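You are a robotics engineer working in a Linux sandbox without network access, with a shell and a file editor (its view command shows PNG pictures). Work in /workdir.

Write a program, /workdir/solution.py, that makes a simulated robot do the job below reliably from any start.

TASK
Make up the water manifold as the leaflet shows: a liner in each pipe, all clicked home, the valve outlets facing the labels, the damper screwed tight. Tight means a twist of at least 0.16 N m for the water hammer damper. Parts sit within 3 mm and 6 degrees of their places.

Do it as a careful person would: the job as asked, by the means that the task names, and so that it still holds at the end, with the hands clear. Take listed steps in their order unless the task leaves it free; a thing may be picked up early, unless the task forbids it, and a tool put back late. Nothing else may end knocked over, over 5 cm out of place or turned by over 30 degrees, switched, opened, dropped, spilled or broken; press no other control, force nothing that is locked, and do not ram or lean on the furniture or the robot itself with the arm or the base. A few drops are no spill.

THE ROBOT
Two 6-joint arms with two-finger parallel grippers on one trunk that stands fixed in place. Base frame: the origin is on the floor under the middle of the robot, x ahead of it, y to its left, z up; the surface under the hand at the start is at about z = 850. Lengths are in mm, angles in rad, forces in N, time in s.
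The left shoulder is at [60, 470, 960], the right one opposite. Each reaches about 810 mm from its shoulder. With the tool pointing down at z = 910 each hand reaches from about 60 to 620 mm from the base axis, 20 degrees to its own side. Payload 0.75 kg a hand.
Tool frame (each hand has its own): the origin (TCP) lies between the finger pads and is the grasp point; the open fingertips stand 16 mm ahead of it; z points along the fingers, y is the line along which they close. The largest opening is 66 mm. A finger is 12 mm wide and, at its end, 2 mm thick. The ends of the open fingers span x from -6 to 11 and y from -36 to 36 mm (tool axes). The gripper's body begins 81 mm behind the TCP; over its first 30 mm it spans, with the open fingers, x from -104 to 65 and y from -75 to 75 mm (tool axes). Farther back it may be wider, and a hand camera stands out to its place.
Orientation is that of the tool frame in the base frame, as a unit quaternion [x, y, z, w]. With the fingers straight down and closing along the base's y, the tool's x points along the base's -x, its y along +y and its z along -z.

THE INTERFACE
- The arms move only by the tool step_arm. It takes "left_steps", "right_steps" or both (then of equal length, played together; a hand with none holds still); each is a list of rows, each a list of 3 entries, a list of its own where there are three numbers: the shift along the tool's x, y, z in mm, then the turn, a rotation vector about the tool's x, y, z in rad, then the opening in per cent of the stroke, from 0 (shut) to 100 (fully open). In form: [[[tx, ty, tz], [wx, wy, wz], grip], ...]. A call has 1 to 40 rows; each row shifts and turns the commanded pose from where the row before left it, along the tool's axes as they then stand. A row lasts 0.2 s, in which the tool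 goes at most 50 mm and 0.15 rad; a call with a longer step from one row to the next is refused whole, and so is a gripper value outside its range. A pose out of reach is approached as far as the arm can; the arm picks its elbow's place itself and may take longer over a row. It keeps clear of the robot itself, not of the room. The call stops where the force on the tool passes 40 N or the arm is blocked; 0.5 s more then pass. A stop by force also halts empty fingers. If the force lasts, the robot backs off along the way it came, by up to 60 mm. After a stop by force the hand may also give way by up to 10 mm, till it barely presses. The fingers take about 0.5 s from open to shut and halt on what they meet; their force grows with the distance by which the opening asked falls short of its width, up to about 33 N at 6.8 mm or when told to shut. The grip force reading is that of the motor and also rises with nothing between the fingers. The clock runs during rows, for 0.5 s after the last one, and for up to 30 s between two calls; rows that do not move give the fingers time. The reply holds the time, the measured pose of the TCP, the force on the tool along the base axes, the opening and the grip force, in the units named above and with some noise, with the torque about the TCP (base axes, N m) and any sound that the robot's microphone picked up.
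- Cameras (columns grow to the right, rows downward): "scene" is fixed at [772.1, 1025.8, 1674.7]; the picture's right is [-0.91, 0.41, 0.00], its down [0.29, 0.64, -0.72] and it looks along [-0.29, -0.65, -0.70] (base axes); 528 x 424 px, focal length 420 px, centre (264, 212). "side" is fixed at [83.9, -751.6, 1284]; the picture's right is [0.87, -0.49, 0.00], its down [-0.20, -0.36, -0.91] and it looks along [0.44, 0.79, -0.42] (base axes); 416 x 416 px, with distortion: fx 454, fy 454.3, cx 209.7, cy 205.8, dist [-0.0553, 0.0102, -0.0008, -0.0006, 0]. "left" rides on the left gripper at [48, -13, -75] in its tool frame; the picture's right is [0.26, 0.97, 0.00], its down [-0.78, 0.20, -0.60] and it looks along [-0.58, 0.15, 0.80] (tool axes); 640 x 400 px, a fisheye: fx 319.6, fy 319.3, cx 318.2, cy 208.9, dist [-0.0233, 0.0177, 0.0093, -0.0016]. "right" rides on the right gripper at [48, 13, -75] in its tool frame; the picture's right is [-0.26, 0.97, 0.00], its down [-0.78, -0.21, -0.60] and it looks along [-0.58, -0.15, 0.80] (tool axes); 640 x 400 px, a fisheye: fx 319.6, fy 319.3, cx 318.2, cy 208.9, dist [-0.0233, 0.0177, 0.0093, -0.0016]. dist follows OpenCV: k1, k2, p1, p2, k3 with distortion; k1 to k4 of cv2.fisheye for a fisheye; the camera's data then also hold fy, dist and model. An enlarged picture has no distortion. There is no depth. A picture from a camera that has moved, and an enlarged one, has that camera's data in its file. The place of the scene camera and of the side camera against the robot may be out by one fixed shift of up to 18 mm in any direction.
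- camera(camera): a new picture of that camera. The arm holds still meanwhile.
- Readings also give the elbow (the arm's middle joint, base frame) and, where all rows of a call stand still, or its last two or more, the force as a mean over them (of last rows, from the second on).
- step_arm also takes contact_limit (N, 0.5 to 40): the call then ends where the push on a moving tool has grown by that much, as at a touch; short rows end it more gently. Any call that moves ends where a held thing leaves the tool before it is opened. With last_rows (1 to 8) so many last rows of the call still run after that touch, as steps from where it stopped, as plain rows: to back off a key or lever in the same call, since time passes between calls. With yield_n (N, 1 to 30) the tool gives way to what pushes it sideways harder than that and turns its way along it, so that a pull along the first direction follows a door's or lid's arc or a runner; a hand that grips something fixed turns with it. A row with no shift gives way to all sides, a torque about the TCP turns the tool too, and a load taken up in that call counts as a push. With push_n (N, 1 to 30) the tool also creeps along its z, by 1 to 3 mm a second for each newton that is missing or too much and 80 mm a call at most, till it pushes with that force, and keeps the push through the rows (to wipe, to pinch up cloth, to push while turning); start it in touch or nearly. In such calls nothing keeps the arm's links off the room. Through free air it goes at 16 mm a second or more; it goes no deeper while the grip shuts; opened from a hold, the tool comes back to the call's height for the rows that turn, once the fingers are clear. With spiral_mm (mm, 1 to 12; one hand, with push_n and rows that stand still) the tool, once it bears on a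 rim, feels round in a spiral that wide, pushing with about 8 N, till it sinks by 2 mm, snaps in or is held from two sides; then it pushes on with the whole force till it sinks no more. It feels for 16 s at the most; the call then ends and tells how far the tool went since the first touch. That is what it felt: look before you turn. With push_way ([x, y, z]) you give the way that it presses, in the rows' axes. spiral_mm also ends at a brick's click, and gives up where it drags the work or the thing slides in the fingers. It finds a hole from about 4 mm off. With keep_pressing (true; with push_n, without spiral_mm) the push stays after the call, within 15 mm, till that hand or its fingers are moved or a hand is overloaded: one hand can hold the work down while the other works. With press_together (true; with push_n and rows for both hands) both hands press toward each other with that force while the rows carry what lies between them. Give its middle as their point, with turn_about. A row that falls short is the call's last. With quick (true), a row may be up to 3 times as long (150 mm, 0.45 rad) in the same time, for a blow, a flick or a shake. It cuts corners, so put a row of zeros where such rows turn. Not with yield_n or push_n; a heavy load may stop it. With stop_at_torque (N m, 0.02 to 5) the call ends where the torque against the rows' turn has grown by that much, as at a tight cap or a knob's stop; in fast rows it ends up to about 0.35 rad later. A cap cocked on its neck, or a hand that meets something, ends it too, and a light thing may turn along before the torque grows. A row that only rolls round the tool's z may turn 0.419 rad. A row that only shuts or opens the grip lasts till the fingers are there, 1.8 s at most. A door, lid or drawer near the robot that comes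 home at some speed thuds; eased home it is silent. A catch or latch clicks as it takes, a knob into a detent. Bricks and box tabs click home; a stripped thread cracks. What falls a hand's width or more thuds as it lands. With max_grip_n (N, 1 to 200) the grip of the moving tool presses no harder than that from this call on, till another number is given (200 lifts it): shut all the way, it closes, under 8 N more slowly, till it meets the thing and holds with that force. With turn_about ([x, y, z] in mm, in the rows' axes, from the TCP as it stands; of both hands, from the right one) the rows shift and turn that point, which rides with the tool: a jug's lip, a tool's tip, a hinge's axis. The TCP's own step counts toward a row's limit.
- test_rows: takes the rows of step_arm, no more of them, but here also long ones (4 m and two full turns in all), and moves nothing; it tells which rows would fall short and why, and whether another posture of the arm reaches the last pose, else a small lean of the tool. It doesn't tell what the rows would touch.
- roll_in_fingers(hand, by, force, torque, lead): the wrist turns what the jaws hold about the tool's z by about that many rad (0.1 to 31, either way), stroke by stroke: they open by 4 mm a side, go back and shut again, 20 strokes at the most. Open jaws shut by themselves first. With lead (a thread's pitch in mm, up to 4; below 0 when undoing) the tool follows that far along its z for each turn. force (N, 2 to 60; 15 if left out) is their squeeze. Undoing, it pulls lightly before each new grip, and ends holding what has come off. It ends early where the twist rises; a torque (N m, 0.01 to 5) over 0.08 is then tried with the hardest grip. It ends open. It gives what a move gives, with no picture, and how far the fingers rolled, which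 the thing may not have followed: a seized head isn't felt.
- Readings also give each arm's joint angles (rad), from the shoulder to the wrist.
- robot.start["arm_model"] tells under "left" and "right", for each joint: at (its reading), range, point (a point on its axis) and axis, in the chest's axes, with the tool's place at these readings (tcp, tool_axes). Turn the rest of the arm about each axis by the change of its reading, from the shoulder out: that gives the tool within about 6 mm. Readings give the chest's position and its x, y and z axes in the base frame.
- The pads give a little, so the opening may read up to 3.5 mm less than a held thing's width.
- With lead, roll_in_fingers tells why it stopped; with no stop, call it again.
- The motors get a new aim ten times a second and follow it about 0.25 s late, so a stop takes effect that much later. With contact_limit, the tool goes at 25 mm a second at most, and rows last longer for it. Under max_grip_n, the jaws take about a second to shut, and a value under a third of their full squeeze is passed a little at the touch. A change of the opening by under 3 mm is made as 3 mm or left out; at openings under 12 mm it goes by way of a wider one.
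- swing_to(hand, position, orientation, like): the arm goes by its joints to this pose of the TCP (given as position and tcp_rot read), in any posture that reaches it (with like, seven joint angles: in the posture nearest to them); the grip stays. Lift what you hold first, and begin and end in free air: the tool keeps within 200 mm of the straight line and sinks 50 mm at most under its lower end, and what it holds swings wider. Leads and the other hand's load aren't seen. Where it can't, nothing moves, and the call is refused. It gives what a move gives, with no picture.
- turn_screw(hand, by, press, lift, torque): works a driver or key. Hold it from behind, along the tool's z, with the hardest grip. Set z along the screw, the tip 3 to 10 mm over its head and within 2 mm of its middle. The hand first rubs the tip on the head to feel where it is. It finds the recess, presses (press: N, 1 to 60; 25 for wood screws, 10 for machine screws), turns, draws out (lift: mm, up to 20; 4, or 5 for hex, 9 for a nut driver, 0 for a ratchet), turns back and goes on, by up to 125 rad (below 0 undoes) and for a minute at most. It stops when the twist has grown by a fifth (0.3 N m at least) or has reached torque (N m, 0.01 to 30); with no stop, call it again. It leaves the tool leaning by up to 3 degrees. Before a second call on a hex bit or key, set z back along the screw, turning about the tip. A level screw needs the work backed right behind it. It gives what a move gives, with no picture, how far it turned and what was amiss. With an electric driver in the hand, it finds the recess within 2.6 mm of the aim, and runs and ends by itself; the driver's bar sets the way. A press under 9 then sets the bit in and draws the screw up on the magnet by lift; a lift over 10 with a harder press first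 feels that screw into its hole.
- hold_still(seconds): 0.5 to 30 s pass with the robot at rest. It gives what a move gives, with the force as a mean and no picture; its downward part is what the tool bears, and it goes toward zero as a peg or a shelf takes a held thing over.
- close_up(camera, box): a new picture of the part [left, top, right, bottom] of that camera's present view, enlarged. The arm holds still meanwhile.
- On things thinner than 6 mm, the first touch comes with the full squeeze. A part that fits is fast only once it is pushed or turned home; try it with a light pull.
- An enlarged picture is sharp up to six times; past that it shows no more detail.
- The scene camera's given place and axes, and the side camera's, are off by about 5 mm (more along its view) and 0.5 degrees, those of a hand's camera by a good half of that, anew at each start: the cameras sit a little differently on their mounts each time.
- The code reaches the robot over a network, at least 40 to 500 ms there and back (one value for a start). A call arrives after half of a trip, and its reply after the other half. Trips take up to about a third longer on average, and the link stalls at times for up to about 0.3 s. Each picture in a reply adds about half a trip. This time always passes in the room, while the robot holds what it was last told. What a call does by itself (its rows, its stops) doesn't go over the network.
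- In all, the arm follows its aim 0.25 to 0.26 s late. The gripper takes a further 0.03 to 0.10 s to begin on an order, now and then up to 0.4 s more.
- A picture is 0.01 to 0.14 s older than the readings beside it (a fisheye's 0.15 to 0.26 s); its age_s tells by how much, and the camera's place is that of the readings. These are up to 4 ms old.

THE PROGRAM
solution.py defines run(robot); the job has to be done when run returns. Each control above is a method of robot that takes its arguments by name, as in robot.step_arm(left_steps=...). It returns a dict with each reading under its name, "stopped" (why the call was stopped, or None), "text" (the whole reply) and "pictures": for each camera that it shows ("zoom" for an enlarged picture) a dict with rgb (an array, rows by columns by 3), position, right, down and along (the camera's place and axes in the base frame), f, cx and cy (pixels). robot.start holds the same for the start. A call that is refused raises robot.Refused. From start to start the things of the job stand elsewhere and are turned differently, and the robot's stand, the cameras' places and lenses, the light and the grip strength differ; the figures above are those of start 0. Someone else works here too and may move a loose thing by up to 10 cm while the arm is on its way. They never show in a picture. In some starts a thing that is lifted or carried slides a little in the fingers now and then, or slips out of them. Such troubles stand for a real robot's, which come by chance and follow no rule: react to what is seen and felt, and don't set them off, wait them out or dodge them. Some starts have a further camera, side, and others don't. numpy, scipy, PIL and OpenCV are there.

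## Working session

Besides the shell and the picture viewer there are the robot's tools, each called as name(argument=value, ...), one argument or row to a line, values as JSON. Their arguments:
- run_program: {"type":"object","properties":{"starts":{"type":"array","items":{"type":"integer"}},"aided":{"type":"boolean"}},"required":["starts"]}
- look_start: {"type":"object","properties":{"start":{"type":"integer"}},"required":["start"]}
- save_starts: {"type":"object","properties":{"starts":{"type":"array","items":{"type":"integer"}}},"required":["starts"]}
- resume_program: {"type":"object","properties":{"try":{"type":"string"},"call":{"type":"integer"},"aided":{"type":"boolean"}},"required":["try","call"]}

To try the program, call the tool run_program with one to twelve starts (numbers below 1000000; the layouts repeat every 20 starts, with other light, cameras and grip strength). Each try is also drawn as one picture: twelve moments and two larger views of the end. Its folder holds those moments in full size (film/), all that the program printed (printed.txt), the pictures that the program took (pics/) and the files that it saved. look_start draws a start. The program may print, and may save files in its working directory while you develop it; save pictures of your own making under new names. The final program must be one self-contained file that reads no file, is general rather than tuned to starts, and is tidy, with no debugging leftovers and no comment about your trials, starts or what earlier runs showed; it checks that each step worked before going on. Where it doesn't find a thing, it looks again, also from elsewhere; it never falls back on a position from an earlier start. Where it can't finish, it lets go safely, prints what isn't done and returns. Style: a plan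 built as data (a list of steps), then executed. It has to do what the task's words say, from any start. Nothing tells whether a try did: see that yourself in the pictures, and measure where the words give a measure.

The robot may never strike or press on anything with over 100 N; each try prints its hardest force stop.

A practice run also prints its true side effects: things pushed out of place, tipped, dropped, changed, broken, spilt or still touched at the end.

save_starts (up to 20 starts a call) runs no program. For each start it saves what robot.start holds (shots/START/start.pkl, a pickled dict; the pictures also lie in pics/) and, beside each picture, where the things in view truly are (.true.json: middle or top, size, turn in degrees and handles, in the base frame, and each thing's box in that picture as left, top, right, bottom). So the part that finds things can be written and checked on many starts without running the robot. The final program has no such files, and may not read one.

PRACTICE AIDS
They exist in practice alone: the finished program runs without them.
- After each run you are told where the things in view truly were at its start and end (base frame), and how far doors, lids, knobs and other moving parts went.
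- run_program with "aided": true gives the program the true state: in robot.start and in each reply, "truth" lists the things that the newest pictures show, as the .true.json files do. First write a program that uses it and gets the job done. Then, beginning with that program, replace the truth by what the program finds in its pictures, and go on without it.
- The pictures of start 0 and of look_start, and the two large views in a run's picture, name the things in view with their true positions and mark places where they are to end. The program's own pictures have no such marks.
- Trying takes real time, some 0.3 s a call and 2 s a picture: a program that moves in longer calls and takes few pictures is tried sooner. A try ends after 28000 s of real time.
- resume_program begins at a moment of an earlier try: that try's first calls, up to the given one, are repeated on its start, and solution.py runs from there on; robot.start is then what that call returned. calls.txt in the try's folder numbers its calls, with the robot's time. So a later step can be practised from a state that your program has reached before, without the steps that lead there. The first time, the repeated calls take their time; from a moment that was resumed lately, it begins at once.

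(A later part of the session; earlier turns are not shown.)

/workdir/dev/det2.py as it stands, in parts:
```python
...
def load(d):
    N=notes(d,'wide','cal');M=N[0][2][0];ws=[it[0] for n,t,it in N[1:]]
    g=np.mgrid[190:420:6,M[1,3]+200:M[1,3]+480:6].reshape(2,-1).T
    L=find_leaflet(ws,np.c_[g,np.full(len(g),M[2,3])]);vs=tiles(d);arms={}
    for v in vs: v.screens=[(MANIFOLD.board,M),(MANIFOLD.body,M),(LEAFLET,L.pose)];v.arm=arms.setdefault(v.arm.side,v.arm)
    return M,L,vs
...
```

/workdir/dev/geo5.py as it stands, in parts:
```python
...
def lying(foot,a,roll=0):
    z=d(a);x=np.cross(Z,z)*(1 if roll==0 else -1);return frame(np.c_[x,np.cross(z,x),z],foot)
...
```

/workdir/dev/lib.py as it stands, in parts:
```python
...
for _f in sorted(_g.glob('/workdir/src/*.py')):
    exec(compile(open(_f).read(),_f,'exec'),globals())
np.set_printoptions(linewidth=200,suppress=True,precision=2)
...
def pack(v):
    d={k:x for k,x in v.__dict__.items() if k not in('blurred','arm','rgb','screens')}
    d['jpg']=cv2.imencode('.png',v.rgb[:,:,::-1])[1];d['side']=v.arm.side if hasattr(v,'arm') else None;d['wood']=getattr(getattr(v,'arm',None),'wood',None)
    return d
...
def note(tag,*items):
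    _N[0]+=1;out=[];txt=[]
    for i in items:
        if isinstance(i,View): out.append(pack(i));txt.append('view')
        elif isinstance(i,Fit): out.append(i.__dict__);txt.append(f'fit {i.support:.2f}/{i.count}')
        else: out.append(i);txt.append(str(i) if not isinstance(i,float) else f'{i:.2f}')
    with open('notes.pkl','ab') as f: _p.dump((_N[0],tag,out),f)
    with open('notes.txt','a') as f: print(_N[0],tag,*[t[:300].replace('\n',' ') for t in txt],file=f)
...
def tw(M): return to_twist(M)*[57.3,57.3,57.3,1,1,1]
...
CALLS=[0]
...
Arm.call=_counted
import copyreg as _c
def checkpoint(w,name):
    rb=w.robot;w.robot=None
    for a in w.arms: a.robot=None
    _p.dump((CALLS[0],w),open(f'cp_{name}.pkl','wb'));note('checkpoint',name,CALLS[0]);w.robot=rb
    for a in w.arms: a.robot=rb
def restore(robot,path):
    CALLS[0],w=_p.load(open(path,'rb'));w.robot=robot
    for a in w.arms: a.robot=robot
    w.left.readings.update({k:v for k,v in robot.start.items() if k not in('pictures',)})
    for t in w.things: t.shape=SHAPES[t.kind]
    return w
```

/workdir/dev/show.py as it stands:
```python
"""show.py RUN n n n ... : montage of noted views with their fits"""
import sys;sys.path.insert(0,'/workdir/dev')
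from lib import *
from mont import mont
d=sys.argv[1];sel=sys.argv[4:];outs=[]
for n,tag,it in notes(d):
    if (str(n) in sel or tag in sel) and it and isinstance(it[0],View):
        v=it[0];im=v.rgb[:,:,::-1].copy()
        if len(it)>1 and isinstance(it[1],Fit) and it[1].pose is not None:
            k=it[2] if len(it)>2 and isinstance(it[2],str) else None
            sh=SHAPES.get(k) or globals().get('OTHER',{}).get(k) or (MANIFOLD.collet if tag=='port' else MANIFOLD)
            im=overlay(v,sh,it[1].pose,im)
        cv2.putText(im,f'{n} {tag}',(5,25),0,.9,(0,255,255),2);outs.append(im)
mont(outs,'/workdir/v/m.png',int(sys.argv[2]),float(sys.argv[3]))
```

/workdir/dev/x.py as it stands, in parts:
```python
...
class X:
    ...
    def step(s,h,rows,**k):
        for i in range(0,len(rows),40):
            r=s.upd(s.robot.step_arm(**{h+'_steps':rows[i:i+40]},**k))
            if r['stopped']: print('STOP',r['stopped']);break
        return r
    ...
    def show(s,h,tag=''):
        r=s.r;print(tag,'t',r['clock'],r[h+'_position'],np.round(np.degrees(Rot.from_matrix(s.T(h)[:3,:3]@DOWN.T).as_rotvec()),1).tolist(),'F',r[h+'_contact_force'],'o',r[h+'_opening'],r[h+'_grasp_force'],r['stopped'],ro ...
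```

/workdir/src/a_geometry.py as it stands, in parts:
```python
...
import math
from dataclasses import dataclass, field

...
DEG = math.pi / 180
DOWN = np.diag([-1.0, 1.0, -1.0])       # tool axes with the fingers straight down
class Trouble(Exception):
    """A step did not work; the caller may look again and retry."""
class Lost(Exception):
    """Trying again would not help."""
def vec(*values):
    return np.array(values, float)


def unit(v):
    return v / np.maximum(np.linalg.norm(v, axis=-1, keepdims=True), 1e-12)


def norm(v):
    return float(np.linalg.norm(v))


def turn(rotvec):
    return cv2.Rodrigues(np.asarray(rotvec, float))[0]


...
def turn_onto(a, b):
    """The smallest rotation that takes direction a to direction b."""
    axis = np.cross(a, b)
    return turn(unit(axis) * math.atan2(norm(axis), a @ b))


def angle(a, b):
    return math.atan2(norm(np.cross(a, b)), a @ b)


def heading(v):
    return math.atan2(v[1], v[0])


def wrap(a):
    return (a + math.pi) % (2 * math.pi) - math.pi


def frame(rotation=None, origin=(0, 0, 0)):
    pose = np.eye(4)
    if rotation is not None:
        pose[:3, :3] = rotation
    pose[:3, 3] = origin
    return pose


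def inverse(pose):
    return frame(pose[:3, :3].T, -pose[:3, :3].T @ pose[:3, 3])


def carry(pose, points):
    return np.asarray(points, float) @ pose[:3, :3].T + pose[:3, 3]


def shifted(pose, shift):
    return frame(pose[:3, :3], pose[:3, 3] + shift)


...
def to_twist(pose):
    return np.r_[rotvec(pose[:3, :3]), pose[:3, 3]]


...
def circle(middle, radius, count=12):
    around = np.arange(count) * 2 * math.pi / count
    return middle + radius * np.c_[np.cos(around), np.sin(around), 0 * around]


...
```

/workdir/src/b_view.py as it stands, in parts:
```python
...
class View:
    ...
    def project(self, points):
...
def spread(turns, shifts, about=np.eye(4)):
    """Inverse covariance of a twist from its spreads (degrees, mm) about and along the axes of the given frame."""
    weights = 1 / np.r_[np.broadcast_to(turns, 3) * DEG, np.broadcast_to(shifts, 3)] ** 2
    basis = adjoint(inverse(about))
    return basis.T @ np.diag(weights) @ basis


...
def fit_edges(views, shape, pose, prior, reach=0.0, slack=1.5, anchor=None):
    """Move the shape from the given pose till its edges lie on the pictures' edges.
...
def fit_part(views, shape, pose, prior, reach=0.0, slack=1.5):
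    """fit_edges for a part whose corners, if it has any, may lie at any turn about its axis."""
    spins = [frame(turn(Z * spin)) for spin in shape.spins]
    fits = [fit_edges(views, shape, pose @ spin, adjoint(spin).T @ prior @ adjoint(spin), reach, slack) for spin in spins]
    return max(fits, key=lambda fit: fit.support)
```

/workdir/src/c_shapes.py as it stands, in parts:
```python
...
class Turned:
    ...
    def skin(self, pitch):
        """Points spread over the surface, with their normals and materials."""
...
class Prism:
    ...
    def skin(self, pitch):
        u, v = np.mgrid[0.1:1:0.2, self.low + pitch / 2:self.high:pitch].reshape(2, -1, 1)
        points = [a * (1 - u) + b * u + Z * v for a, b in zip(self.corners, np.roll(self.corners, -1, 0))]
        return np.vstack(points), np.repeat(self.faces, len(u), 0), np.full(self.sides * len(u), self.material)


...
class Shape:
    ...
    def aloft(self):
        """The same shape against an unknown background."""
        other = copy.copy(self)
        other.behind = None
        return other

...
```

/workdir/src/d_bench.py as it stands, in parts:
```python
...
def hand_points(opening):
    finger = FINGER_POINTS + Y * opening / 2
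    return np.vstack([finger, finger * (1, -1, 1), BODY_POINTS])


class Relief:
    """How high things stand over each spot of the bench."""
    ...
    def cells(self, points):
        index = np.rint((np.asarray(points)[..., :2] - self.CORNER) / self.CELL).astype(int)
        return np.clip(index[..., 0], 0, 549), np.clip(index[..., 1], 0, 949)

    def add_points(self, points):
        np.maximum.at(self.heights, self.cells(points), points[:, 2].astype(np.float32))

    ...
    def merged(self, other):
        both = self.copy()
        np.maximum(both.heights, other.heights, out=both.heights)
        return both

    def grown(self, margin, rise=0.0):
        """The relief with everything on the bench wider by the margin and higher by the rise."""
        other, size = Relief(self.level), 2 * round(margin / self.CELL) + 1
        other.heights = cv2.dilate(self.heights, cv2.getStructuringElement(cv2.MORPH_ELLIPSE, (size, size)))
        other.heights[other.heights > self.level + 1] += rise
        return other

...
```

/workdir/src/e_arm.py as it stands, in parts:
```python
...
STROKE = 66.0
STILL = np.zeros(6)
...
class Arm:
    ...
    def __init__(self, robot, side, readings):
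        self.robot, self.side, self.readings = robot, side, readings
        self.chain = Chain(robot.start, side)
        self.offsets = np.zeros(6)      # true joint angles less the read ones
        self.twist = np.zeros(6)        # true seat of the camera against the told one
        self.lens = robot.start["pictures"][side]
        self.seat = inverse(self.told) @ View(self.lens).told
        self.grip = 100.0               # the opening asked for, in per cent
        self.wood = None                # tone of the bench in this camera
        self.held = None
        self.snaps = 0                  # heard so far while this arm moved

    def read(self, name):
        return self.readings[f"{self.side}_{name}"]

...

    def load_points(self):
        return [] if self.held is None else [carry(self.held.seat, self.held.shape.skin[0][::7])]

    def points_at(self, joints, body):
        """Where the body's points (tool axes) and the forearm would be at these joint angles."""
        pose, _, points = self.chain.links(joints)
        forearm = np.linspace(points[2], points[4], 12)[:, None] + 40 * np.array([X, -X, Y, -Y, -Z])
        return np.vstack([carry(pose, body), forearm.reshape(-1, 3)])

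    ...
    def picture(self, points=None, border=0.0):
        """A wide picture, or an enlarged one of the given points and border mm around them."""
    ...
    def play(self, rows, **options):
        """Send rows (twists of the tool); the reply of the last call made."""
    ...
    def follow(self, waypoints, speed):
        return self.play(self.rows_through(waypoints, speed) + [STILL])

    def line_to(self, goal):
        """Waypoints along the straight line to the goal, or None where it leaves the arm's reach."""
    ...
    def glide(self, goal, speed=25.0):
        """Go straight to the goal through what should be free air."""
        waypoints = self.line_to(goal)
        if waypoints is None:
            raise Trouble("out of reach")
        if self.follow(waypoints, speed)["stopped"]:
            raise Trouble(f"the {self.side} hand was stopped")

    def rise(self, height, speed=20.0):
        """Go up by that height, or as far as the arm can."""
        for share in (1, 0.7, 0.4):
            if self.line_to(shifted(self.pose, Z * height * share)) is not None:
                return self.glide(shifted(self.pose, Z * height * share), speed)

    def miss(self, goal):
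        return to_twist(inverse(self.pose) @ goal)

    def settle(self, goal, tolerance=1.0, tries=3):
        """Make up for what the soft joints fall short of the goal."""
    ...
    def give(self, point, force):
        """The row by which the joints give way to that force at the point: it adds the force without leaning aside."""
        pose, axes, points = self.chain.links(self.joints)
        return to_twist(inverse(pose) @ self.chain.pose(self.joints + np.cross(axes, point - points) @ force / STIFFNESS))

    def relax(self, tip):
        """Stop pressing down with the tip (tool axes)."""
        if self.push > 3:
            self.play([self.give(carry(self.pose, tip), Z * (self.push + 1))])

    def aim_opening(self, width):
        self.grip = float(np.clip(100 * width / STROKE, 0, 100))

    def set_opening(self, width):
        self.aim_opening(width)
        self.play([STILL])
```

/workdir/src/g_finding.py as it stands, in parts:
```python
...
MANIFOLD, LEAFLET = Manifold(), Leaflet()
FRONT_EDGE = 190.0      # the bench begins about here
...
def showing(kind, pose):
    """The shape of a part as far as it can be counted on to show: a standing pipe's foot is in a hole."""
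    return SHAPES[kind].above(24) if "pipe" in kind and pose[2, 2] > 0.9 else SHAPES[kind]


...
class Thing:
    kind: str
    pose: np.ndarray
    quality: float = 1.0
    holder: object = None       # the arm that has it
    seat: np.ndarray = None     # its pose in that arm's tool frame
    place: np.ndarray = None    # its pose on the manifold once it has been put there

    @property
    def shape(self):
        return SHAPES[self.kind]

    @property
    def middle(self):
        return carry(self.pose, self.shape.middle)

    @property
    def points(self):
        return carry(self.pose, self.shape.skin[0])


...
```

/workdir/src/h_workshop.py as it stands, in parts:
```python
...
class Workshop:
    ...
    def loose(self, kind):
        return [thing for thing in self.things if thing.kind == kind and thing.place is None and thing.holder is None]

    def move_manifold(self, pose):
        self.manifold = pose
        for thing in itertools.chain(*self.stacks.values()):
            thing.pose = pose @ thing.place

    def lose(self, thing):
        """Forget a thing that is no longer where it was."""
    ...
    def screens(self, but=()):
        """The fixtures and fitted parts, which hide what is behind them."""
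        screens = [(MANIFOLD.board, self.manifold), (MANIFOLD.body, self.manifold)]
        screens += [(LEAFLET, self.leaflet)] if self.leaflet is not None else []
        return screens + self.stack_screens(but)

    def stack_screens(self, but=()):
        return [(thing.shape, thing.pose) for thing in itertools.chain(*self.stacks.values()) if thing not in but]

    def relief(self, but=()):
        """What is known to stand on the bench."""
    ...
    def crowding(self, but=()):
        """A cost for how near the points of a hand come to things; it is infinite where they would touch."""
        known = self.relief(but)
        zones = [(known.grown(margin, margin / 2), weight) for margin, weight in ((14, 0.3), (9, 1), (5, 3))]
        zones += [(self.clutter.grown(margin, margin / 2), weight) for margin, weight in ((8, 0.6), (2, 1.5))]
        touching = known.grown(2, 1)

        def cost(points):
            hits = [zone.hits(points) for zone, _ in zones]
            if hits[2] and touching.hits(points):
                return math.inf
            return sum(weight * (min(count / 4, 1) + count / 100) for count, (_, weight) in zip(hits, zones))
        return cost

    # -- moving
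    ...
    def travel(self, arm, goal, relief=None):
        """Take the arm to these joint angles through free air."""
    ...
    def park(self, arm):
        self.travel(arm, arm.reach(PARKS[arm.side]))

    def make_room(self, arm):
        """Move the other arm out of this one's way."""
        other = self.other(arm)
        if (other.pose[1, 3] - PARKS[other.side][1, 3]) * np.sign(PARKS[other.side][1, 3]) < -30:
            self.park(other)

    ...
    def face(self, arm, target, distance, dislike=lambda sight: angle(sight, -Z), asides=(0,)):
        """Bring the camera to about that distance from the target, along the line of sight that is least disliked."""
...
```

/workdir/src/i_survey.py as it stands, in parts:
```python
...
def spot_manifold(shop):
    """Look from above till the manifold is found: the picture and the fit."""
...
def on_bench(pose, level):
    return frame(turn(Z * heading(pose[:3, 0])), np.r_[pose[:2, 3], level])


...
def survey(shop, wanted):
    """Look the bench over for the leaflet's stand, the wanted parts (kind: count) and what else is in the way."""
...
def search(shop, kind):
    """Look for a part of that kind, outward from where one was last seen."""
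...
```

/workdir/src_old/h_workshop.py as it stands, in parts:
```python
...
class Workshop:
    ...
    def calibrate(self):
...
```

```bash
cd /workdir && cat > src/j_handling.py <<'E'


# ---------------------------------------------------------------- picking up, handing over, setting down

PINCH = vec(1.5, 0, 8)      # the spot between the pads that holds a part, tool axes
SPARE = 16.0                # the jaws open this much wider than the part


@dataclass(frozen=True)
class Part:
    """Where on its axis a part may be pinched (best first) from its top, side or foot, and how it is fitted."""
    width: float
    depth: float            # how far it goes into or onto what is under it
    top: tuple
    side: tuple
    foot: tuple = ()


PARTS = {
    "damper": Part(32.0, 13.0, top=(62,), side=(36,)),
    "long pipe": Part(15.0, 22.0, top=(113,), side=(60, 35, 85)),
    "short pipe": Part(15.0, 22.0, top=(69,), side=(35, 15, 50)),
    "pipe stub": Part(15.0, 22.0, top=(45,), side=(16, 8, 24, 42, 50), foot=(8,)),
    "liner": Part(14.0, 25.0, top=(26, 29), side=(5, 1), foot=(2,)),
    "valve": Part(25.0, 22.2, top=(33, 37), side=(11, 7)),
    "stop end": Part(25.0, 22.2, top=(20, 24), side=(6, 2, 14), foot=(4,)),
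    **{f"{colour} wheel": Part(32.5, 11.4, top=(15,), side=(16,), foot=(11,)) for colour in ("blue", "green", "yellow")},
}
# The work that is left after a hand has taken a part in some way: a part is fitted by the left hand, from its top.
DETOURS = {("left", "top"): 0, ("right", "side"): 3, ("right", "foot"): 4, ("right", "top"): 4.5,
           ("left", "side"): 7.5, ("left", "foot"): 8.5}


def style_of(pitch):
    """How a part is held whose axis makes that angle with the way back along the fingers."""
    return "top" if pitch < 45 * DEG else "foot" if pitch > 135 * DEG else "side"


def pitch_in_hand(thing):
    return angle(thing.seat[:3, 2], -Z)


def stands(pose):
    return abs(pose[2, 2]) > 0.95


def level_frame(thing):
    """A frame at the thing's middle with the base's axes, in the thing's frame."""
    return frame(thing.pose[:3, :3].T, thing.shape.middle)


@dataclass
class Hold:
    """A way to take a resting part. The jaws close along a level line."""
    thing: Thing
    arm: Arm
    yaw: float
    lean: float
    height: float = 0.0

    @property
    def rotation(self):
        pose = self.thing.pose
        bearing = heading(pose[:3, 2]) if not stands(pose) else heading(pose[:3, 0]) if self.thing.kind == "valve" else 0
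        return turn(Z * (bearing + self.yaw)) @ turn(Y * self.lean) @ DOWN

    @property
    def pitch(self):
        return angle(self.thing.pose[:3, 2], -self.rotation[:, 2])

    def tool(self, floor):
        tool = frame(self.rotation, carry(self.thing.pose, Z * self.height) - self.rotation @ PINCH)
        return shifted(tool, Z * max(0, floor - carry(tool, FINGER_POINTS[:6])[:, 2].min()))


def rated_holds(shop, thing):
    """(cost, hold, joint angles for a look from above) for each way in which a hand can take the thing."""
    part, crowding, floor = PARTS[thing.kind], shop.crowding(but=[thing]), thing.points[:, 2].min()
    body = hand_points(part.width + SPARE)
    yaws = range(0, 360, 15 if stands(thing.pose) and thing.kind != "valve" else 180)
    for arm, yaw, lean in itertools.product(shop.arms, yaws, (0, 8, -8, 16, -16, 25, -25)):
        hold = Hold(thing, arm, yaw * DEG, lean * DEG)
        style = style_of(hold.pitch)
        for rank, height in enumerate(getattr(part, style)):
            hold = Hold(thing, arm, hold.yaw, hold.lean, height)
            tool = hold.tool(floor)
            joints = arm.reach(tool)
            above = None if joints is None else next(
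                (q for q in (arm.reach(shifted(tool, Z * rise)) for rise in (80, 55)) if q is not None), None)
            if above is None or abs(above[5] - joints[5]) > 1:
                break
            cost = DETOURS[arm.side, style] + 0.4 * rank + 0.045 * abs(lean) + 0.3 * min(hold.pitch, abs(hold.pitch - math.pi / 2))
            if style == "side" and tool[:3, 0] @ thing.pose[:3, 2] < 0 or style == "top" and thing.kind == "valve" and yaw == 0:
                cost += 0.7     # the camera would be on the far side from the top or the outlet
            cost += arm.strain(joints) + 0.03 * np.abs(above - arm.joints).max() + thing.failures * 2
            yield cost + crowding(arm.points_at(joints, body)), hold, above


def mark_darkness(view, pose, height):
    """How heavy the line round a pipe at that height looks."""
    toward = heading(carry(inverse(pose), view.eye)) + vec(-0.5, 0, 0.5)
    points = 7.5 * np.c_[np.cos(toward), np.sin(toward), 0 * toward][:, None] + np.linspace(-4, 4, 41)[:, None] * Z + height * Z
    light = view.read(view.project(carry(pose, points)))[..., 0].mean(0)
    return np.maximum(np.median(light) - light, 0).sum()


def end_for_end(thing):
    about = frame(turn((X if stands(thing.pose) else Z) * math.pi))
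    return frame(None, thing.middle) @ about @ frame(None, -thing.middle) @ thing.pose


def close_view(shop, arm, thing, border):
    view = arm.picture(carry(thing.pose, showing(thing.kind, thing.pose).skin[0][::9]), border)
    view.screens = shop.screens(but=[thing])
    return view


def resting_prior(thing, shift):
    return spread((1, 1, 8) if stands(thing.pose) else (4, 4, 6), (shift, shift, 2.5), level_frame(thing))


def inspect(shop, arm, thing):
    """Measure a resting part from close by, and make sure of which end is which; the picture."""
    view, shape, prior = close_view(shop, arm, thing, 14), showing(thing.kind, thing.pose), resting_prior(thing, 6)
    fit = fit_part([view], shape, thing.pose, prior, 10)
    if thing.kind in ("liner", "stop end"):
        other = Thing(thing.kind, end_for_end(thing))
        other_fit = fit_part([view], shape, other.pose, resting_prior(other, 6), 10)
        note("flip", view, other_fit, thing.kind)
        fit = other_fit if other_fit.support > fit.support + 0.08 else fit
    note("inspect", view, fit, thing.kind, tw(inverse(thing.pose) @ fit.pose))
    if fit.support < 0.42:
        shop.lose(thing)
        raise Trouble(f"the {thing.kind} is not where it was seen")
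    thing.pose = fit.pose
    if "pipe" in thing.kind and not stands(thing.pose):
        note("marks", mark_darkness(view, thing.pose, shape.length - MARK), mark_darkness(view, thing.pose, MARK))
        if mark_darkness(view, thing.pose, shape.length - MARK) > 1.2 * mark_darkness(view, thing.pose, MARK):
            thing.pose = end_for_end(thing)
    return view


def pick(shop, kind):
    """Take a loose part of that kind, with the hand and in the way that suit best."""
    if not shop.loose(kind):
        search(shop, kind)
    for _ in range(3):
        rated = [entry for thing in shop.loose(kind) for entry in rated_holds(shop, thing)]
        if not rated:
            shop.lose(shop.loose(kind)[0])
            raise Trouble(f"no hand reaches the {kind}")
        cost, hold, above = min(rated, key=lambda entry: entry[0])
        arm, thing, before = hold.arm, hold.thing, hold.thing.pose
        note("hold", kind, thing.middle, arm.side, style_of(hold.pitch), hold.yaw / DEG, hold.lean / DEG, hold.height, cost)
        shop.make_room(arm)
        arm.aim_opening(PARTS[kind].width + SPARE)
        shop.travel(arm, above)
        first = inspect(shop, arm, thing)
        if angle(before[:3, 2], thing.pose[:3, 2]) < 15 * DEG and norm(before[:3, 3] - thing.pose[:3, 3]) < 9:
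            break
    else:
        raise Trouble(f"the {kind} does not look the same twice")
    thing.failures += 1
    near = shifted(hold.tool(thing.points[:, 2].min()), Z * 24)
    arm.glide(shifted(near, Z * (arm.pose[2, 3] - near[2, 3] - 10).clip(0)))
    arm.glide(near)
    arm.settle(near)
    second = close_view(shop, arm, thing, 6)
    fit = fit_edges([second, first], showing(kind, thing.pose), thing.pose, resting_prior(thing, 3), 3)
    note("second", second, fit, kind, tw(inverse(thing.pose) @ fit.pose))
    if fit.support < 0.35:
        raise Trouble(f"the {kind} has moved")
    thing.pose = fit.pose
    goal = hold.tool(thing.points[:, 2].min())
    arm.glide(goal, 12)
    arm.settle(goal)
    take(arm, thing)
    arm.rise(50 if stands(thing.pose) else 35, 15)
    measure_seat(arm)
    thing.failures = 0


def take(arm, thing):
    """Shut the jaws on the thing, or open them again if they meet something else."""
    width = PARTS[thing.kind].width
    arm.set_opening(0)
    note("take", thing.kind, arm.opening, arm.read("grasp_force"), arm.read("contact_force"))
    if not width - 7.5 < arm.opening < width + 3:
        arm.set_opening(width + SPARE)
        raise Trouble(f"the jaws did not get the {thing.kind}")
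    arm.held, arm.held_width = thing, arm.opening
    thing.holder, thing.seat = arm, inverse(arm.pose) @ thing.pose


def let_go(arm):
    thing, arm.held = arm.held, None
    thing.pose, thing.holder = arm.pose @ thing.seat, None
    arm.set_opening(arm.opening + SPARE)


def measure_seat(arm):
    """See how the held part sits in the fingers now."""
    thing = arm.held
    if not arm.still_holds():
        raise Trouble(f"the {thing.kind} has slipped out")
    thing.pose = arm.pose @ thing.seat
    view = arm.picture(thing.points[::9], 9)
    prior = spread(3.5, (3, 1.5, 3.5), inverse(thing.seat) @ frame(None, PINCH))
    fit = fit_part([view], thing.shape.aloft(), thing.pose, prior, 4)
    for drop in (4, 8, 13):
        other = fit_part([view], thing.shape.aloft(), shifted(thing.pose, -Z * drop), prior, 4)
        fit = other if other.support > fit.support + 0.05 else fit
    note("seat", view, fit, thing.kind, tw(thing.seat), (inverse(arm.pose) @ fit.pose)[:3, 3] - thing.seat[:3, 3], (inverse(arm.pose) @ fit.pose)[:3, 2])
    if fit.support < 0.38:
        thing.failures += 1
        raise Trouble(f"the {thing.kind} does not sit as expected in the fingers")
    thing.pose, thing.seat = fit.pose, inverse(arm.pose) @ fit.pose


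def coaxial(rotation, pose, height):
    """The tool pose nearest in turn to the given one that pinches a part from its top at that height."""
    rotation = turn_onto(-rotation[:, 2], pose[:3, 2]) @ rotation
    return frame(rotation, carry(pose, Z * height) - rotation @ PINCH)


def plan_meeting(shop, thing):
    """Where the right hand offers the part, and how the left takes it: (part's pose, left tool's turn, height)."""
    part, giver, taker, offered = PARTS[thing.kind], shop.right, shop.left, inverse(thing.seat)
    giving, taking = hand_points(shop.right.opening + SPARE), hand_points(part.width + SPARE)
    fingers = cKDTree(carry(offered, np.vstack([giving, hand_points(giver.opening)])))
    spins = (0, math.pi) if thing.kind == "valve" else heading(offered[:3, 1]) + np.arange(4) * math.pi / 2
    grasps = []
    for (rank, height), spin in itertools.product(enumerate(part.top), spins):
        grasp = coaxial(turn(Z * spin) @ DOWN, np.eye(4), height)
        gap = fingers.query(carry(grasp, np.vstack([taking, hand_points(part.width - 2)])))[0].min()
        if gap > 3.5:
            grasps.append((0.4 * rank + 0.5 * max(0, 9 - gap) + 0.5 * (thing.kind == "valve" and spin == 0), grasp, height))
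    airspace, options = shop.airspace().grown(24), []
    for spot, bearing, slope, roll in itertools.product(((330, -70, 1010), (330, -70, 1060), (290, -30, 1110)),
                                                        (70, 90, 110, 130), (0, 30, 60), range(0, 360, 30)):
        pose = frame(turn(Z * bearing * DEG) @ turn(Y * (90 - slope) * DEG) @ turn(Z * roll * DEG), spot)
        ends = [giver.reach(pose @ offered), giver.reach(pose @ offered @ frame(None, -Z * 70))]
        if not all(q is not None and airspace.gap(giver.points_at(q, giving)) > 24 for q in ends) or norm(ends[0] - ends[1]) > 1:
            continue
        for cost, grasp, height in grasps:
            both = [taker.reach(pose @ frame(None, Z * back) @ grasp) for back in (0, 70)]
            if all(q is not None and airspace.gap(taker.points_at(q, taking)) > 10 for q in both) and norm(both[0] - both[1]) < 1:
                cost += giver.strain(ends[0]) + taker.strain(both[0]) + spot[2] / 200 - slope / 100
                options.append((cost, pose, (pose @ grasp)[:3, :3], height, (spot, bearing, slope, roll)))
    if not options:
        return None
    note("meeting", len(grasps), len(options), *min(options, key=lambda option: option[0])[::4])
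    return min(options, key=lambda option: option[0])[1:4]


def hand_over(shop, meeting):
    """The left hand takes by its top the part that the right hand holds."""
    giver, taker, thing = shop.right, shop.left, shop.right.held
    pose, rotation, height = meeting
    shop.make_room(giver)
    shop.travel(giver, giver.reach(pose @ inverse(thing.seat)))
    measure_seat(giver)
    airspace = shop.airspace()
    airspace.add_points(np.vstack([thing.points, carry(giver.pose, hand_points(giver.opening))]))
    taker.aim_opening(PARTS[thing.kind].width + SPARE)
    shop.travel(taker, taker.reach(coaxial(rotation, thing.pose, height + 70)), airspace)
    thing.failures += 1
    try:
        views = []
        for back, reach in ((26, 12), (0, 3)):
            views.insert(0, taker.picture(thing.points[::9], reach + 3))
            fit = fit_edges(views, thing.shape.aloft(), thing.pose, spread(2.5, reach / 2, level_frame(thing)), reach)
            note("taker", views[0], fit, thing.kind, tw(inverse(thing.pose) @ fit.pose))
            if fit.support < 0.35 or not giver.still_holds():
                raise Trouble(f"the left hand does not see the {thing.kind} in the right")
            thing.pose = fit.pose
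            taker.glide(coaxial(rotation, thing.pose, height + back), 15)
            taker.settle(coaxial(rotation, thing.pose, height + back))
        take(taker, thing)
    except Trouble:
        taker.glide(coaxial(rotation, thing.pose, height + 70))
        shop.park(taker)
        raise
    giver.held, thing.failures = None, 0
    giver.set_opening(giver.opening + SPARE)
    giver.glide(giver.pose @ frame(None, -Z * 70))
    shop.park(giver)
    measure_seat(taker)


def holding(thing, axis, yaw):
    """The turn of the tool that gives the held part's axis that slope, with the fingers as far down as can be."""
    now = DOWN @ thing.seat[:3, 2]
    wanted = Z * axis if axis else unit(now * (1, 1, 0))
    return turn(Z * yaw) @ turn_onto(now, wanted) @ DOWN


def resting_tool(shop, thing, rotation, spot):
    """The tool pose with that turn in which the held part, or else a fingertip, touches the bench at the spot."""
    points = np.vstack([carry(thing.seat, thing.shape.skin[0]), FINGER_POINTS]) @ rotation.T
    middle = rotation @ carry(thing.seat, thing.shape.middle)
    return frame(rotation, np.r_[spot - middle[:2], shop.level - points[:, 2].min()])


def free_spots(shop):
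    """(cost, spot) for the few best places on the bench that both hands reach."""
    taken = shop.relief().merged(shop.clutter)
    free = (taken.heights < shop.level + 3).astype(np.uint8)
    free[:taken.cells(vec(FRONT_EDGE, 0))[0]] = 0
    room, spots = cv2.distanceTransform(free, cv2.DIST_L2, 3) * Relief.CELL, []
    for spot in itertools.product(range(235, 400, 12), range(-132, 110, 12)):
        postures = [arm.reach(frame(DOWN, (*spot, shop.level + rise))) for arm in shop.arms for rise in (20, 110)]
        if all(joints is not None for joints in postures):
            strain = max(max(0, 0.8 - joints[2]) for joints in postures)
            spots.append((60 / (1 + min(room[taken.cells(vec(*spot))], 70)) + strain, vec(*spot)))
    return sorted(spots, key=lambda entry: entry[0])[:8]


def set_down(shop, arm):
    """Put the held part where both hands reach it: upright if it is held by an end, else lying."""
    thing = arm.held
    axis = {"top": 1, "side": 0, "foot": -1}[style_of(pitch_in_hand(thing))]
    crowding, body, options = shop.crowding(), hand_points(arm.opening + SPARE), []
    for (cost, spot), yaw in itertools.product(free_spots(shop), np.arange(0, 360, 20) * DEG):
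        tool = resting_tool(shop, thing, holding(thing, axis, yaw), spot)
        joints = arm.reach(tool)
        if joints is not None and arm.reach(shifted(tool, Z * 50)) is not None:
            front = (tool @ thing.seat)[:3, 0 if axis else 2]
            cost += angle(front, -X) * (thing.kind == "valve" or not axis) + arm.strain(joints)
            options.append((cost + crowding(arm.points_at(joints, np.vstack([body, *arm.load_points()]))), yaw, spot))
    if not options:
        raise Lost("there is no free place to put a part down")
    cost, yaw, spot = min(options, key=lambda option: option[0])
    note("set down", thing.kind, arm.side, axis, spot, yaw / DEG, cost)
    shop.make_room(arm)
    shop.travel(arm, arm.reach(shifted(resting_tool(shop, thing, holding(thing, axis, yaw), spot), Z * 30)))
    if not thing.failures:
        measure_seat(arm)
    lower(arm, resting_tool(shop, thing, holding(thing, axis, yaw), spot), PINCH, 9, 3)
    arm.relax(PINCH)
    let_go(arm)
    thing.pose, thing.failures = shifted(thing.pose, Z * (shop.level - thing.points[:, 2].min())), 0
    arm.rise(45)


def lower(arm, goal, tip, depth, tolerance):
    """Come down on the goal and feel on past it; whether the tip (tool axes) went that much deeper unhindered."""
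    level = carry(goal, tip)
    arm.glide(shifted(goal, Z * 9), 15)
    friction, waits = arm.push, 0
    for _ in range(30):
        off = carry(arm.pose, tip) - level
        note("lower", off, arm.read("contact_force"), arm.miss(goal)[:3] / DEG)
        if off[2] < -depth:
            return True
        if off[2] > 4:
            friction = max(friction, min(arm.push, 14))
        if arm.push > max(friction, 3) + 6.5:
            return False
        waiting = -0.5 < off[2] < 3.5 and norm(off[:2]) > tolerance and waits < 6
        waits += waiting
        row = arm.miss(shifted(goal, Z * off[2])) * (0.8 if off[2] > -1 else 0.3)
        if arm.play([row + np.r_[0, 0, 0, arm.pose[2, :3] * (0 if waiting else -2.2)]])["stopped"]:
            raise Trouble(f"the {arm.side} hand was stopped")
    return False


def bring(shop, kind):
    """Get a part of that kind into the left hand, held by its top."""
    for _ in range(8):
        arm = next((arm for arm in shop.arms if arm.held is not None), None)
        if arm is None:
            pick(shop, kind)
            continue
        thing, pitch = arm.held, pitch_in_hand(arm.held)
        if thing.failures < 2:
            if arm is shop.left and pitch < (10 if kind == "damper" else 30) * DEG:
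                return thing
            meeting = plan_meeting(shop, thing) if arm is shop.right and style_of(pitch) != "top" else None
            if meeting is not None:
                hand_over(shop, meeting)
                continue
        set_down(shop, arm)
    raise Trouble(f"the {kind} could not be taken by its top")
E
cat > src/k_fitting.py <<'E'


# ---------------------------------------------------------------- fitting parts

FINGERTIPS = vec(1.7, 0, FINGERTIP)
TIGHT = 0.28        # N m beyond the friction; at least 0.16 is asked


def mouth_height(stack):
    return stack[-1].place[2, 3] + stack[-1].shape.length if stack else PORT_TOP


def place_for(shop, step):
    """Where the step's part belongs, in the manifold's frame; its x axis points to the labels."""
    height = mouth_height(shop.stacks[step.port]) - PARTS[step.part].depth
    return frame(turn(Z * math.pi), (0, PORTS[step.port] * PORT_PITCH, height))


def target_of(shop, port):
    """The shape and pose of what the next part on that port goes into or onto."""
    stack = shop.stacks[port]
    if not stack:
        return MANIFOLD.boss if port == "damper" else MANIFOLD.collet, shop.manifold @ frame(None, Y * PORTS[port] * PORT_PITCH)
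    if stack[-1].kind == "liner":
        return LINED[stack[0].kind].above(stack[0].shape.length - 12), stack[0].pose
    return stack[-1].shape.aloft().above(stack[-1].shape.length - (30 if stack[-1].kind == "valve" else 12)), stack[-1].pose


def upright_tool(shop, thing, yaw, foot):
    """The tool pose that holds the part upright with its foot there; a valve's outlet faces the labels."""
    if thing.kind == "valve":
        yaw = heading(-shop.manifold[:3, 0]) - heading(holding(thing, 1, 0) @ thing.seat[:3, 0])
    rotation = holding(thing, 1, yaw)
    return frame(rotation, foot - rotation @ thing.seat[:3, 3])


def hover(tool, thing):
    """A place above the tool's from which the camera sees the target past the held part."""
    return shifted(tool, Z * 25 - unit(tool[:3, 0] * (1, 1, 0)) * (30 if thing.kind == "valve" else 10 + thing.shape.radius))


def best_yaw(shop, step, thing, mouth):
    arm, depth, options = shop.left, PARTS[thing.kind].depth, []
    crowding, body = shop.crowding(but=shop.stacks[step.port]), hand_points(arm.opening + SPARE)
    for yaw in np.arange(0, 360, 360 if thing.kind == "valve" else 15) * DEG:
        tool = upright_tool(shop, thing, yaw, mouth)
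        postures = [arm.reach(pose) for pose in (shifted(tool, -Z * depth), hover(tool, thing), shifted(tool, Z * 50))]
        if all(joints is not None and abs(joints[5] - postures[0][5]) < 1 for joints in postures if postures[0] is not None) and postures[0] is not None:
            cost = sum(crowding(arm.points_at(joints, body)) for joints in postures[:2]) + arm.strain(postures[0])
            cost += -0.3 * postures[0][5] if thing.kind == "damper" else 0.1 * abs(wrap(yaw))
            options.append((cost + 0.6 * sum(abs(wrap(yaw - tried)) < 40 * DEG for tried in thing.tried), yaw))
    if not options:
        thing.failures = 2
        raise Trouble(f"the {thing.kind} cannot be brought to its place as it is held")
    note("yaw", min(options)[1] / DEG, min(options)[0])
    return min(options)[1]


def start_in(shop, step, thing):
    """Bring the held part's foot into or onto its place; the tool pose with the foot at the mouth."""
    arm, stack = shop.left, shop.stacks[step.port]
    mouth = carry(shop.manifold, (0, PORTS[step.port] * PORT_PITCH, mouth_height(stack)))
    yaw = best_yaw(shop, step, thing, mouth)
    shop.make_room(arm)
    shop.travel(arm, arm.reach(hover(upright_tool(shop, thing, yaw, mouth), thing)))
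    measure_seat(arm)
    shape, pose = target_of(shop, step.port)
    view = arm.picture(circle(mouth, 20 if step.action is not drop_in else 14), 4)
    view.screens = [(thing.shape, thing.pose), *shop.stack_screens(but=stack)]
    at_mouth = frame(None, carry(inverse(pose), mouth))
    fit = fit_edges([view], shape, pose, spread((0.4, 0.4, 3), (3, 3, 0.8), at_mouth), 6)
    note("target", view, fit, shape, tw(inverse(pose @ at_mouth) @ fit.pose @ at_mouth))
    if fit.support < 0.4:
        shop.move_manifold(on_bench(spot_manifold(shop)[1].pose, shop.level))
        raise Trouble(f"the place for the {thing.kind} was not where it had been")
    goal = upright_tool(shop, thing, yaw, (fit.pose @ at_mouth)[:3, 3])
    thing.tried.append(yaw)
    if not lower(arm, goal, thing.seat[:3, 3], 3.8, 0.6):
        thing.failures += 1
        arm.rise(25, 10)
        raise Trouble(f"the {thing.kind} met the rim")
    return goal


def leave_in_place(shop, step, thing):
    arm = shop.left
    arm.relax(thing.seat[:3, 3])
    let_go(arm)
    thing.place = place_for(shop, step)
    thing.pose = shop.manifold @ thing.place
    shop.stacks[step.port].append(thing)
    arm.rise(40)


def press(arm, goal, tip, most):
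    """Push the tip (tool axes) straight down from the goal, harder by steps; whether something snapped."""
    snaps = arm.snaps
    for _ in range(16):
        if arm.snaps > snaps or arm.push > most - 2:
            break
        point = carry(arm.pose, tip)
        row = 0.3 * arm.miss(shifted(goal, Z * (point - carry(goal, tip))[2])) + arm.give(point, -Z * min(5, most - arm.push))
        reply = arm.play([row])
        note("press", carry(arm.pose, tip) - carry(goal, tip), arm.read("contact_force"), arm.snaps - snaps)
        if reply["stopped"]:
            break
    return arm.snaps > snaps


def press_on(shop, step, thing):
    """Fit a push-fit part and press it till it snaps."""
    arm, snaps = shop.left, shop.left.snaps
    goal = start_in(shop, step, thing)
    arm.follow(arm.line_to(shifted(goal, -Z * (PARTS[thing.kind].depth - 4))), 8)
    thing.snapped = arm.snaps > snaps or press(arm, goal, thing.seat[:3, 3], 34)
    leave_in_place(shop, step, thing)


def drop_in(shop, step, thing):
    """Put a liner into its pipe as far as the fingers can follow; it slides home by itself."""
    arm = shop.left
    goal = start_in(shop, step, thing)
    room = (goal[:3, :3] @ (FINGERTIPS - thing.seat[:3, 3]))[2] - 4
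    arm.follow(arm.line_to(shifted(goal, -Z * max(room, 6))), 8)
    leave_in_place(shop, step, thing)


def roll(arm, axis, by, **options):
    """Turn the tool clockwise about the upright line through the axis point."""
    count = math.ceil(abs(by) / 0.3)
    return arm.play([np.r_[0, 0, by / count, 0, 0, 0]] * count + [STILL], **options)


def screw_in(shop, step, thing):
    """Start the damper in its port and screw it tight, stroke by stroke."""
    arm = shop.left
    mouth = carry(start_in(shop, step, thing), thing.seat[:3, 3])
    twists, turned = [], 0.0
    for _ in range(10):
        arm.play([arm.give(mouth, -Z * max(0, 9 - arm.push))])
        stopped = False
        while arm.joints[5] > -1.6 and not stopped:
            before = arm.joints[5]
            stopped = roll(arm, mouth, 1.0, stop_at_torque=0.15)["stopped"]
            turned += before - arm.joints[5]
            twists.append(arm.read("torque")[2])
            note("roll", turned, arm.pose[:3, 3] - mouth, arm.read("contact_force"), arm.read("torque"), bool(stopped))
        if stopped and tighten(arm, mouth, float(np.median(twists))):
            thing.snapped = True
            break
        arm.relax(np.zeros(3))
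        arm.set_opening(PARTS["damper"].width + 10)
        roll(arm, mouth, arm.joints[5] - 2.7)
        arm.settle(frame(turn_onto(arm.pose[:3, 2], -Z) @ arm.pose[:3, :3], mouth + Z * 58), 0.7, 4)
        arm.set_opening(0)
    leave_in_place(shop, step, thing)


def tighten(arm, axis, friction):
    """Turn on in small steps; whether the twist reached TIGHT."""
    firm = 0
    while firm < 2 and arm.joints[5] > -2.85:
        before = arm.joints[5]
        roll(arm, axis, 0.045)
        firm += arm.read("torque")[2] > friction + TIGHT
        note("tighten", before - arm.joints[5], arm.read("torque")[2], friction)
    return firm == 2


def push_home(shop, thing):
    """Press a part that stands proud down with the fingertips."""
    arm = shop.left
    top = carry(thing.pose, Z * (49.9 if thing.kind == "valve" else thing.shape.length))
    opening = 10 if thing.kind == "valve" else 0
    crowding, body, options = shop.crowding(but=[thing]), hand_points(opening), []
    for yaw in np.arange(0, 360, 30) * DEG:
        goal = frame(turn(Z * yaw) @ DOWN, top - turn(Z * yaw) @ DOWN @ FINGERTIPS)
        joints = arm.reach(shifted(goal, Z * 30))
        if joints is not None:
            options.append((crowding(carry(shifted(goal, Z * 8), body)) + arm.strain(joints), goal, joints))
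    _, goal, joints = min(options, key=lambda option: option[0])
    arm.aim_opening(opening)
    shop.travel(arm, joints)
    lower(arm, goal, FINGERTIPS, 1, 0.8)
    thing.snapped = press(arm, goal, FINGERTIPS, 38) or thing.snapped
    arm.relax(FINGERTIPS)
    arm.rise(35)


def measure_fitted(shop, port, thing):
    """Look at a fitted part from aside: its fit, and its twist from where it belongs."""
    arm, along = shop.left, PORTS[port] * PORT_PITCH
    top = thing.place[2, 3] + thing.shape.length
    wanted = shop.manifold[:3, :3] @ unit(vec(0.55, -0.2, -0.8))
    arm.aim_opening(STROKE)
    shop.face(arm, carry(shop.manifold, (-10, along, 0.7 * top)), 150 + 0.6 * top, lambda sight: 2 * angle(sight, wanted), (0, -20, 20))
    middle = float(np.clip(along, -60, 60))
    view = arm.picture(carry(shop.manifold, [(x, middle + y, z) for x, z in ((-55, 18), (12, 75)) for y in (-90, 90)]), 8)
    view.screens = shop.stack_screens()
    base = fit_edges([view], MANIFOLD, shop.manifold, spread((0.5, 0.5, 2), (4, 4, 2)), 8, 2)
    note("base", view, base, tw(inverse(shop.manifold) @ base.pose))
    if base.support < 0.5:
        shop.move_manifold(on_bench(spot_manifold(shop)[1].pose, shop.level))
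        raise Trouble("the manifold has moved")
    shop.move_manifold(on_bench(base.pose, shop.level))
    place = base.pose @ thing.place
    shape = thing.shape.aloft().above(PARTS[thing.kind].depth if thing.kind in ("damper", "liner") or "pipe" in thing.kind else -1)
    view = arm.picture(carry(place, shape.skin[0][::9]), 14)
    view.screens = shop.stack_screens(but=shop.stacks[port])
    fits = [fit_part([view], shape, shifted(place, Z * proud), spread((1.2, 1.2, 6), (0.5, 0.5, 3)), 0, 1.5) for proud in (0, 4, 8, 12)]
    fit = max(fits, key=lambda fit: fit.support - 0.004 * (fit.pose[2, 3] - place[2, 3]))
    note("fitted", view, fit, shape, thing.kind, tw(inverse(place) @ fit.pose), [round(f.support, 2) for f in fits], thing.snapped)
    return fit, to_twist(inverse(place) @ fit.pose)


def check(shop, step, thing):
    """Make sure that the part is home, and press it down once more if it is not."""
    fit, off = measure_fitted(shop, step.port, thing)
    if not thing.snapped and step.action is press_on:
        thing.pose = shifted(thing.pose, Z * off[5])
        push_home(shop, thing)
        thing.pose = shop.manifold @ thing.place
        raise Trouble(f"the {thing.kind} had not snapped home")
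E
cat > src/z_plan.py <<'E'


# ---------------------------------------------------------------- the plan

@dataclass(frozen=True)
class Step:
    action: object
    part: str
    port: str

    def __str__(self):
        return f"{self.part} on the {self.port} port"


# The leaflet's stages in their order; within a stage, in the order that leaves the hand most room.
PLAN = [
    Step(screw_in, "damper", "damper"),
    Step(press_on, "long pipe", "washer"),
    Step(press_on, "short pipe", "sink"),
    Step(press_on, "short pipe", "dishes"),
    Step(press_on, "pipe stub", "spare"),
    Step(drop_in, "liner", "sink"),
    Step(drop_in, "liner", "washer"),
    Step(drop_in, "liner", "dishes"),
    Step(drop_in, "liner", "spare"),
    Step(press_on, "stop end", "spare"),
    Step(press_on, "valve", "sink"),
    Step(press_on, "valve", "dishes"),
    Step(press_on, "valve", "washer"),
    Step(press_on, "blue wheel", "sink"),
    Step(press_on, "yellow wheel", "dishes"),
    Step(press_on, "green wheel", "washer"),
]
ATTEMPTS = 8


def take_stock(shop):
    """After a trouble: find out what the hands still hold."""
    for arm in shop.arms:
        if arm.held is not None:
            arm.play([STILL] * 3)
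            if not arm.still_holds():
                shop.lose(arm.held)
                arm.set_opening(arm.held_width + SPARE)


def carry_out(shop, step):
    """Do one step and check it, with new attempts after a trouble."""
    stack = shop.stacks[step.port]
    for _ in range(ATTEMPTS):
        try:
            if not stack or stack[-1].kind != step.part:
                step.action(shop, step, bring(shop, step.part))
            return check(shop, step, stack[-1])
        except Trouble as trouble:
            print(f"{step}: {trouble}")
            note("TROUBLE", str(step), str(trouble))
            take_stock(shop)
    raise Lost(f"{ATTEMPTS} attempts failed")


def stand_down(shop):
    """Put down what is held and take the hands away."""
    for arm in shop.arms:
        try:
            if arm.held is not None:
                set_down(shop, arm)
            shop.park(arm)
        except (Trouble, Lost) as trouble:
            print(f"the {arm.side} hand could not be put away: {trouble}")


def run(robot):
    shop, todo = Workshop(robot), list(PLAN)
    try:
        calibrate(shop)
        survey(shop, Counter(step.part for step in PLAN))
        while todo:
            note("STEP", str(todo[0]), shop.left.readings["clock"], checkpoint(shop, len(PLAN) - len(todo)))
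            carry_out(shop, todo[0])
            todo.pop(0)
    except (Trouble, Lost, robot.Refused) as trouble:
        print(f"stopped: {trouble}")
    stand_down(shop)
    print("not done: " + "; ".join(map(str, todo)) if todo else "all steps are done")
E
python3 - <<'E'
def sub(path,old,new,count=1):
    s=open(path).read();assert old in s,(path,old);open(path,'w').write(s.replace(old,new,count))
sub('/workdir/src/a_geometry.py','from dataclasses','from collections import Counter\nfrom dataclasses')
sub('/workdir/src/g_finding.py','''once it has been put there
''','''once it has been put there
    snapped: bool = False       # it was heard or felt to be fast
    failures: int = 0           # with the present grip, or at its present spot
    tried: list = field(default_factory=list)       # turns of the hand with which it was offered to its place
''')
sub('/workdir/src/e_arm.py','''        self.held = None
''','''        self.held = None
        self.held_width = 0.0
''')
sub('/workdir/src/e_arm.py','''    def load_points(self):''','''    def still_holds(self):
        return self.opening > 0.55 * self.held_width

    def load_points(self):''')
sub('/workdir/src/h_workshop.py','''        """A cost for how near the points of a hand come to things; it is infinite where they would touch."""
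        known = self.relief(but)
        zones = [(known.grown(margin, margin / 2), weight) for margin, weight in ((14, 0.3), (9, 1), (5, 3))]
        zones += [(self.clutter.grown(margin, margin / 2), weight) for margin, weight in ((8, 0.6), (2, 1.5))]
        touching = known.grown(2, 1)

        def cost(points):
            hits = [zone.hits(points) for zone, _ in zones]
            if hits[2] and touching.hits(points):
                return math.inf
            return sum(weight * (min(count / 4, 1) + count / 100) for count, (_, weight) in zip(hits, zones))
        return cost
''','''        """A function that gives a cost for how near the points of a hand come to things."""
        known = self.relief(but)
        zones = [(known.grown(margin, margin / 2), weight) for margin, weight in ((14, 0.3), (9, 1), (5, 2.5), (2, 12))]
        zones += [(self.clutter.grown(margin, margin / 2), weight) for margin, weight in ((8, 0.5), (2, 1.5))]
        return lambda points: sum(weight * math.log1p(zone.hits(points)) / 2 for zone, weight in zones)
''')
# dev library
s=open('/workdir/dev/lib.py').read()
s=s[:s.index('import copyreg')]+'''def checkpoint(w,name):
    rb=w.left.robot
    for a in w.arms: a.robot=None
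    _p.dump((CALLS[0],w),open(f'cp_{name}.pkl','wb'))
    for a in w.arms: a.robot=rb
    return f'cp {name} call {CALLS[0]}'
def restore(robot,path):
    CALLS[0],w=_p.load(open(path,'rb'))
    for a in w.arms: a.robot=robot
    if robot is not None: w.left.readings.update({k:v for k,v in robot.start.items() if k not in('pictures',)})
    return w
def resume(robot,d,n,upto=99):
    shop=restore(robot,f'/workdir/runs/{d}/cp_{n}.pkl')
    try:
        for i in range(n,min(upto,len(PLAN))):
            note("STEP",str(PLAN[i]),shop.left.readings["clock"],checkpoint(shop,i));carry_out(shop,PLAN[i])
    except (Trouble,Lost) as t: print('stopped',t)
    stand_down(shop)
'''
s=s.replace("""        elif isinstance(i,Fit):""","""        elif isinstance(i,Shape): out.append(i);txt.append('')
        elif isinstance(i,Fit):""")
s=s.replace("d['jpg']=cv2.imencode('.png',v.rgb[:,:,::-1])[1]","d['jpg']=cv2.imencode('.jpg',v.rgb[:,:,::-1],[cv2.IMWRITE_JPEG_QUALITY,96])[1]")
s=s.replace("open(_f).read()","open(_f).read()")
open('/workdir/dev/lib.py','w').write(s)
s=open('/workdir/dev/show.py').read()
s=s.replace("sh=SHAPES.get(k) or","sh=it[2] if len(it)>2 and isinstance(it[2],Shape) else SHAPES.get(k) or").replace("f'{n} {tag}'","f'{n} {tag}'+(f' {it[1].support:.2f}' if len(it)>1 and isinstance(it[1],Fit) else '')")
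open('/workdir/dev/show.py','w').write(s)
E
cat > solution.py <<'E'
import sys; sys.path.insert(0,'/workdir/dev')
from lib import *
E
python3 -c "
import sys;sys.path.insert(0,'/workdir');import solution;print(solution.run)"; df -h /workdir | tail -1; du -sh runs
```

```text
<function run at 0x7f384ff665c0>
/dev/vda        252G  2.5G   79G   3% /
947M	runs
```

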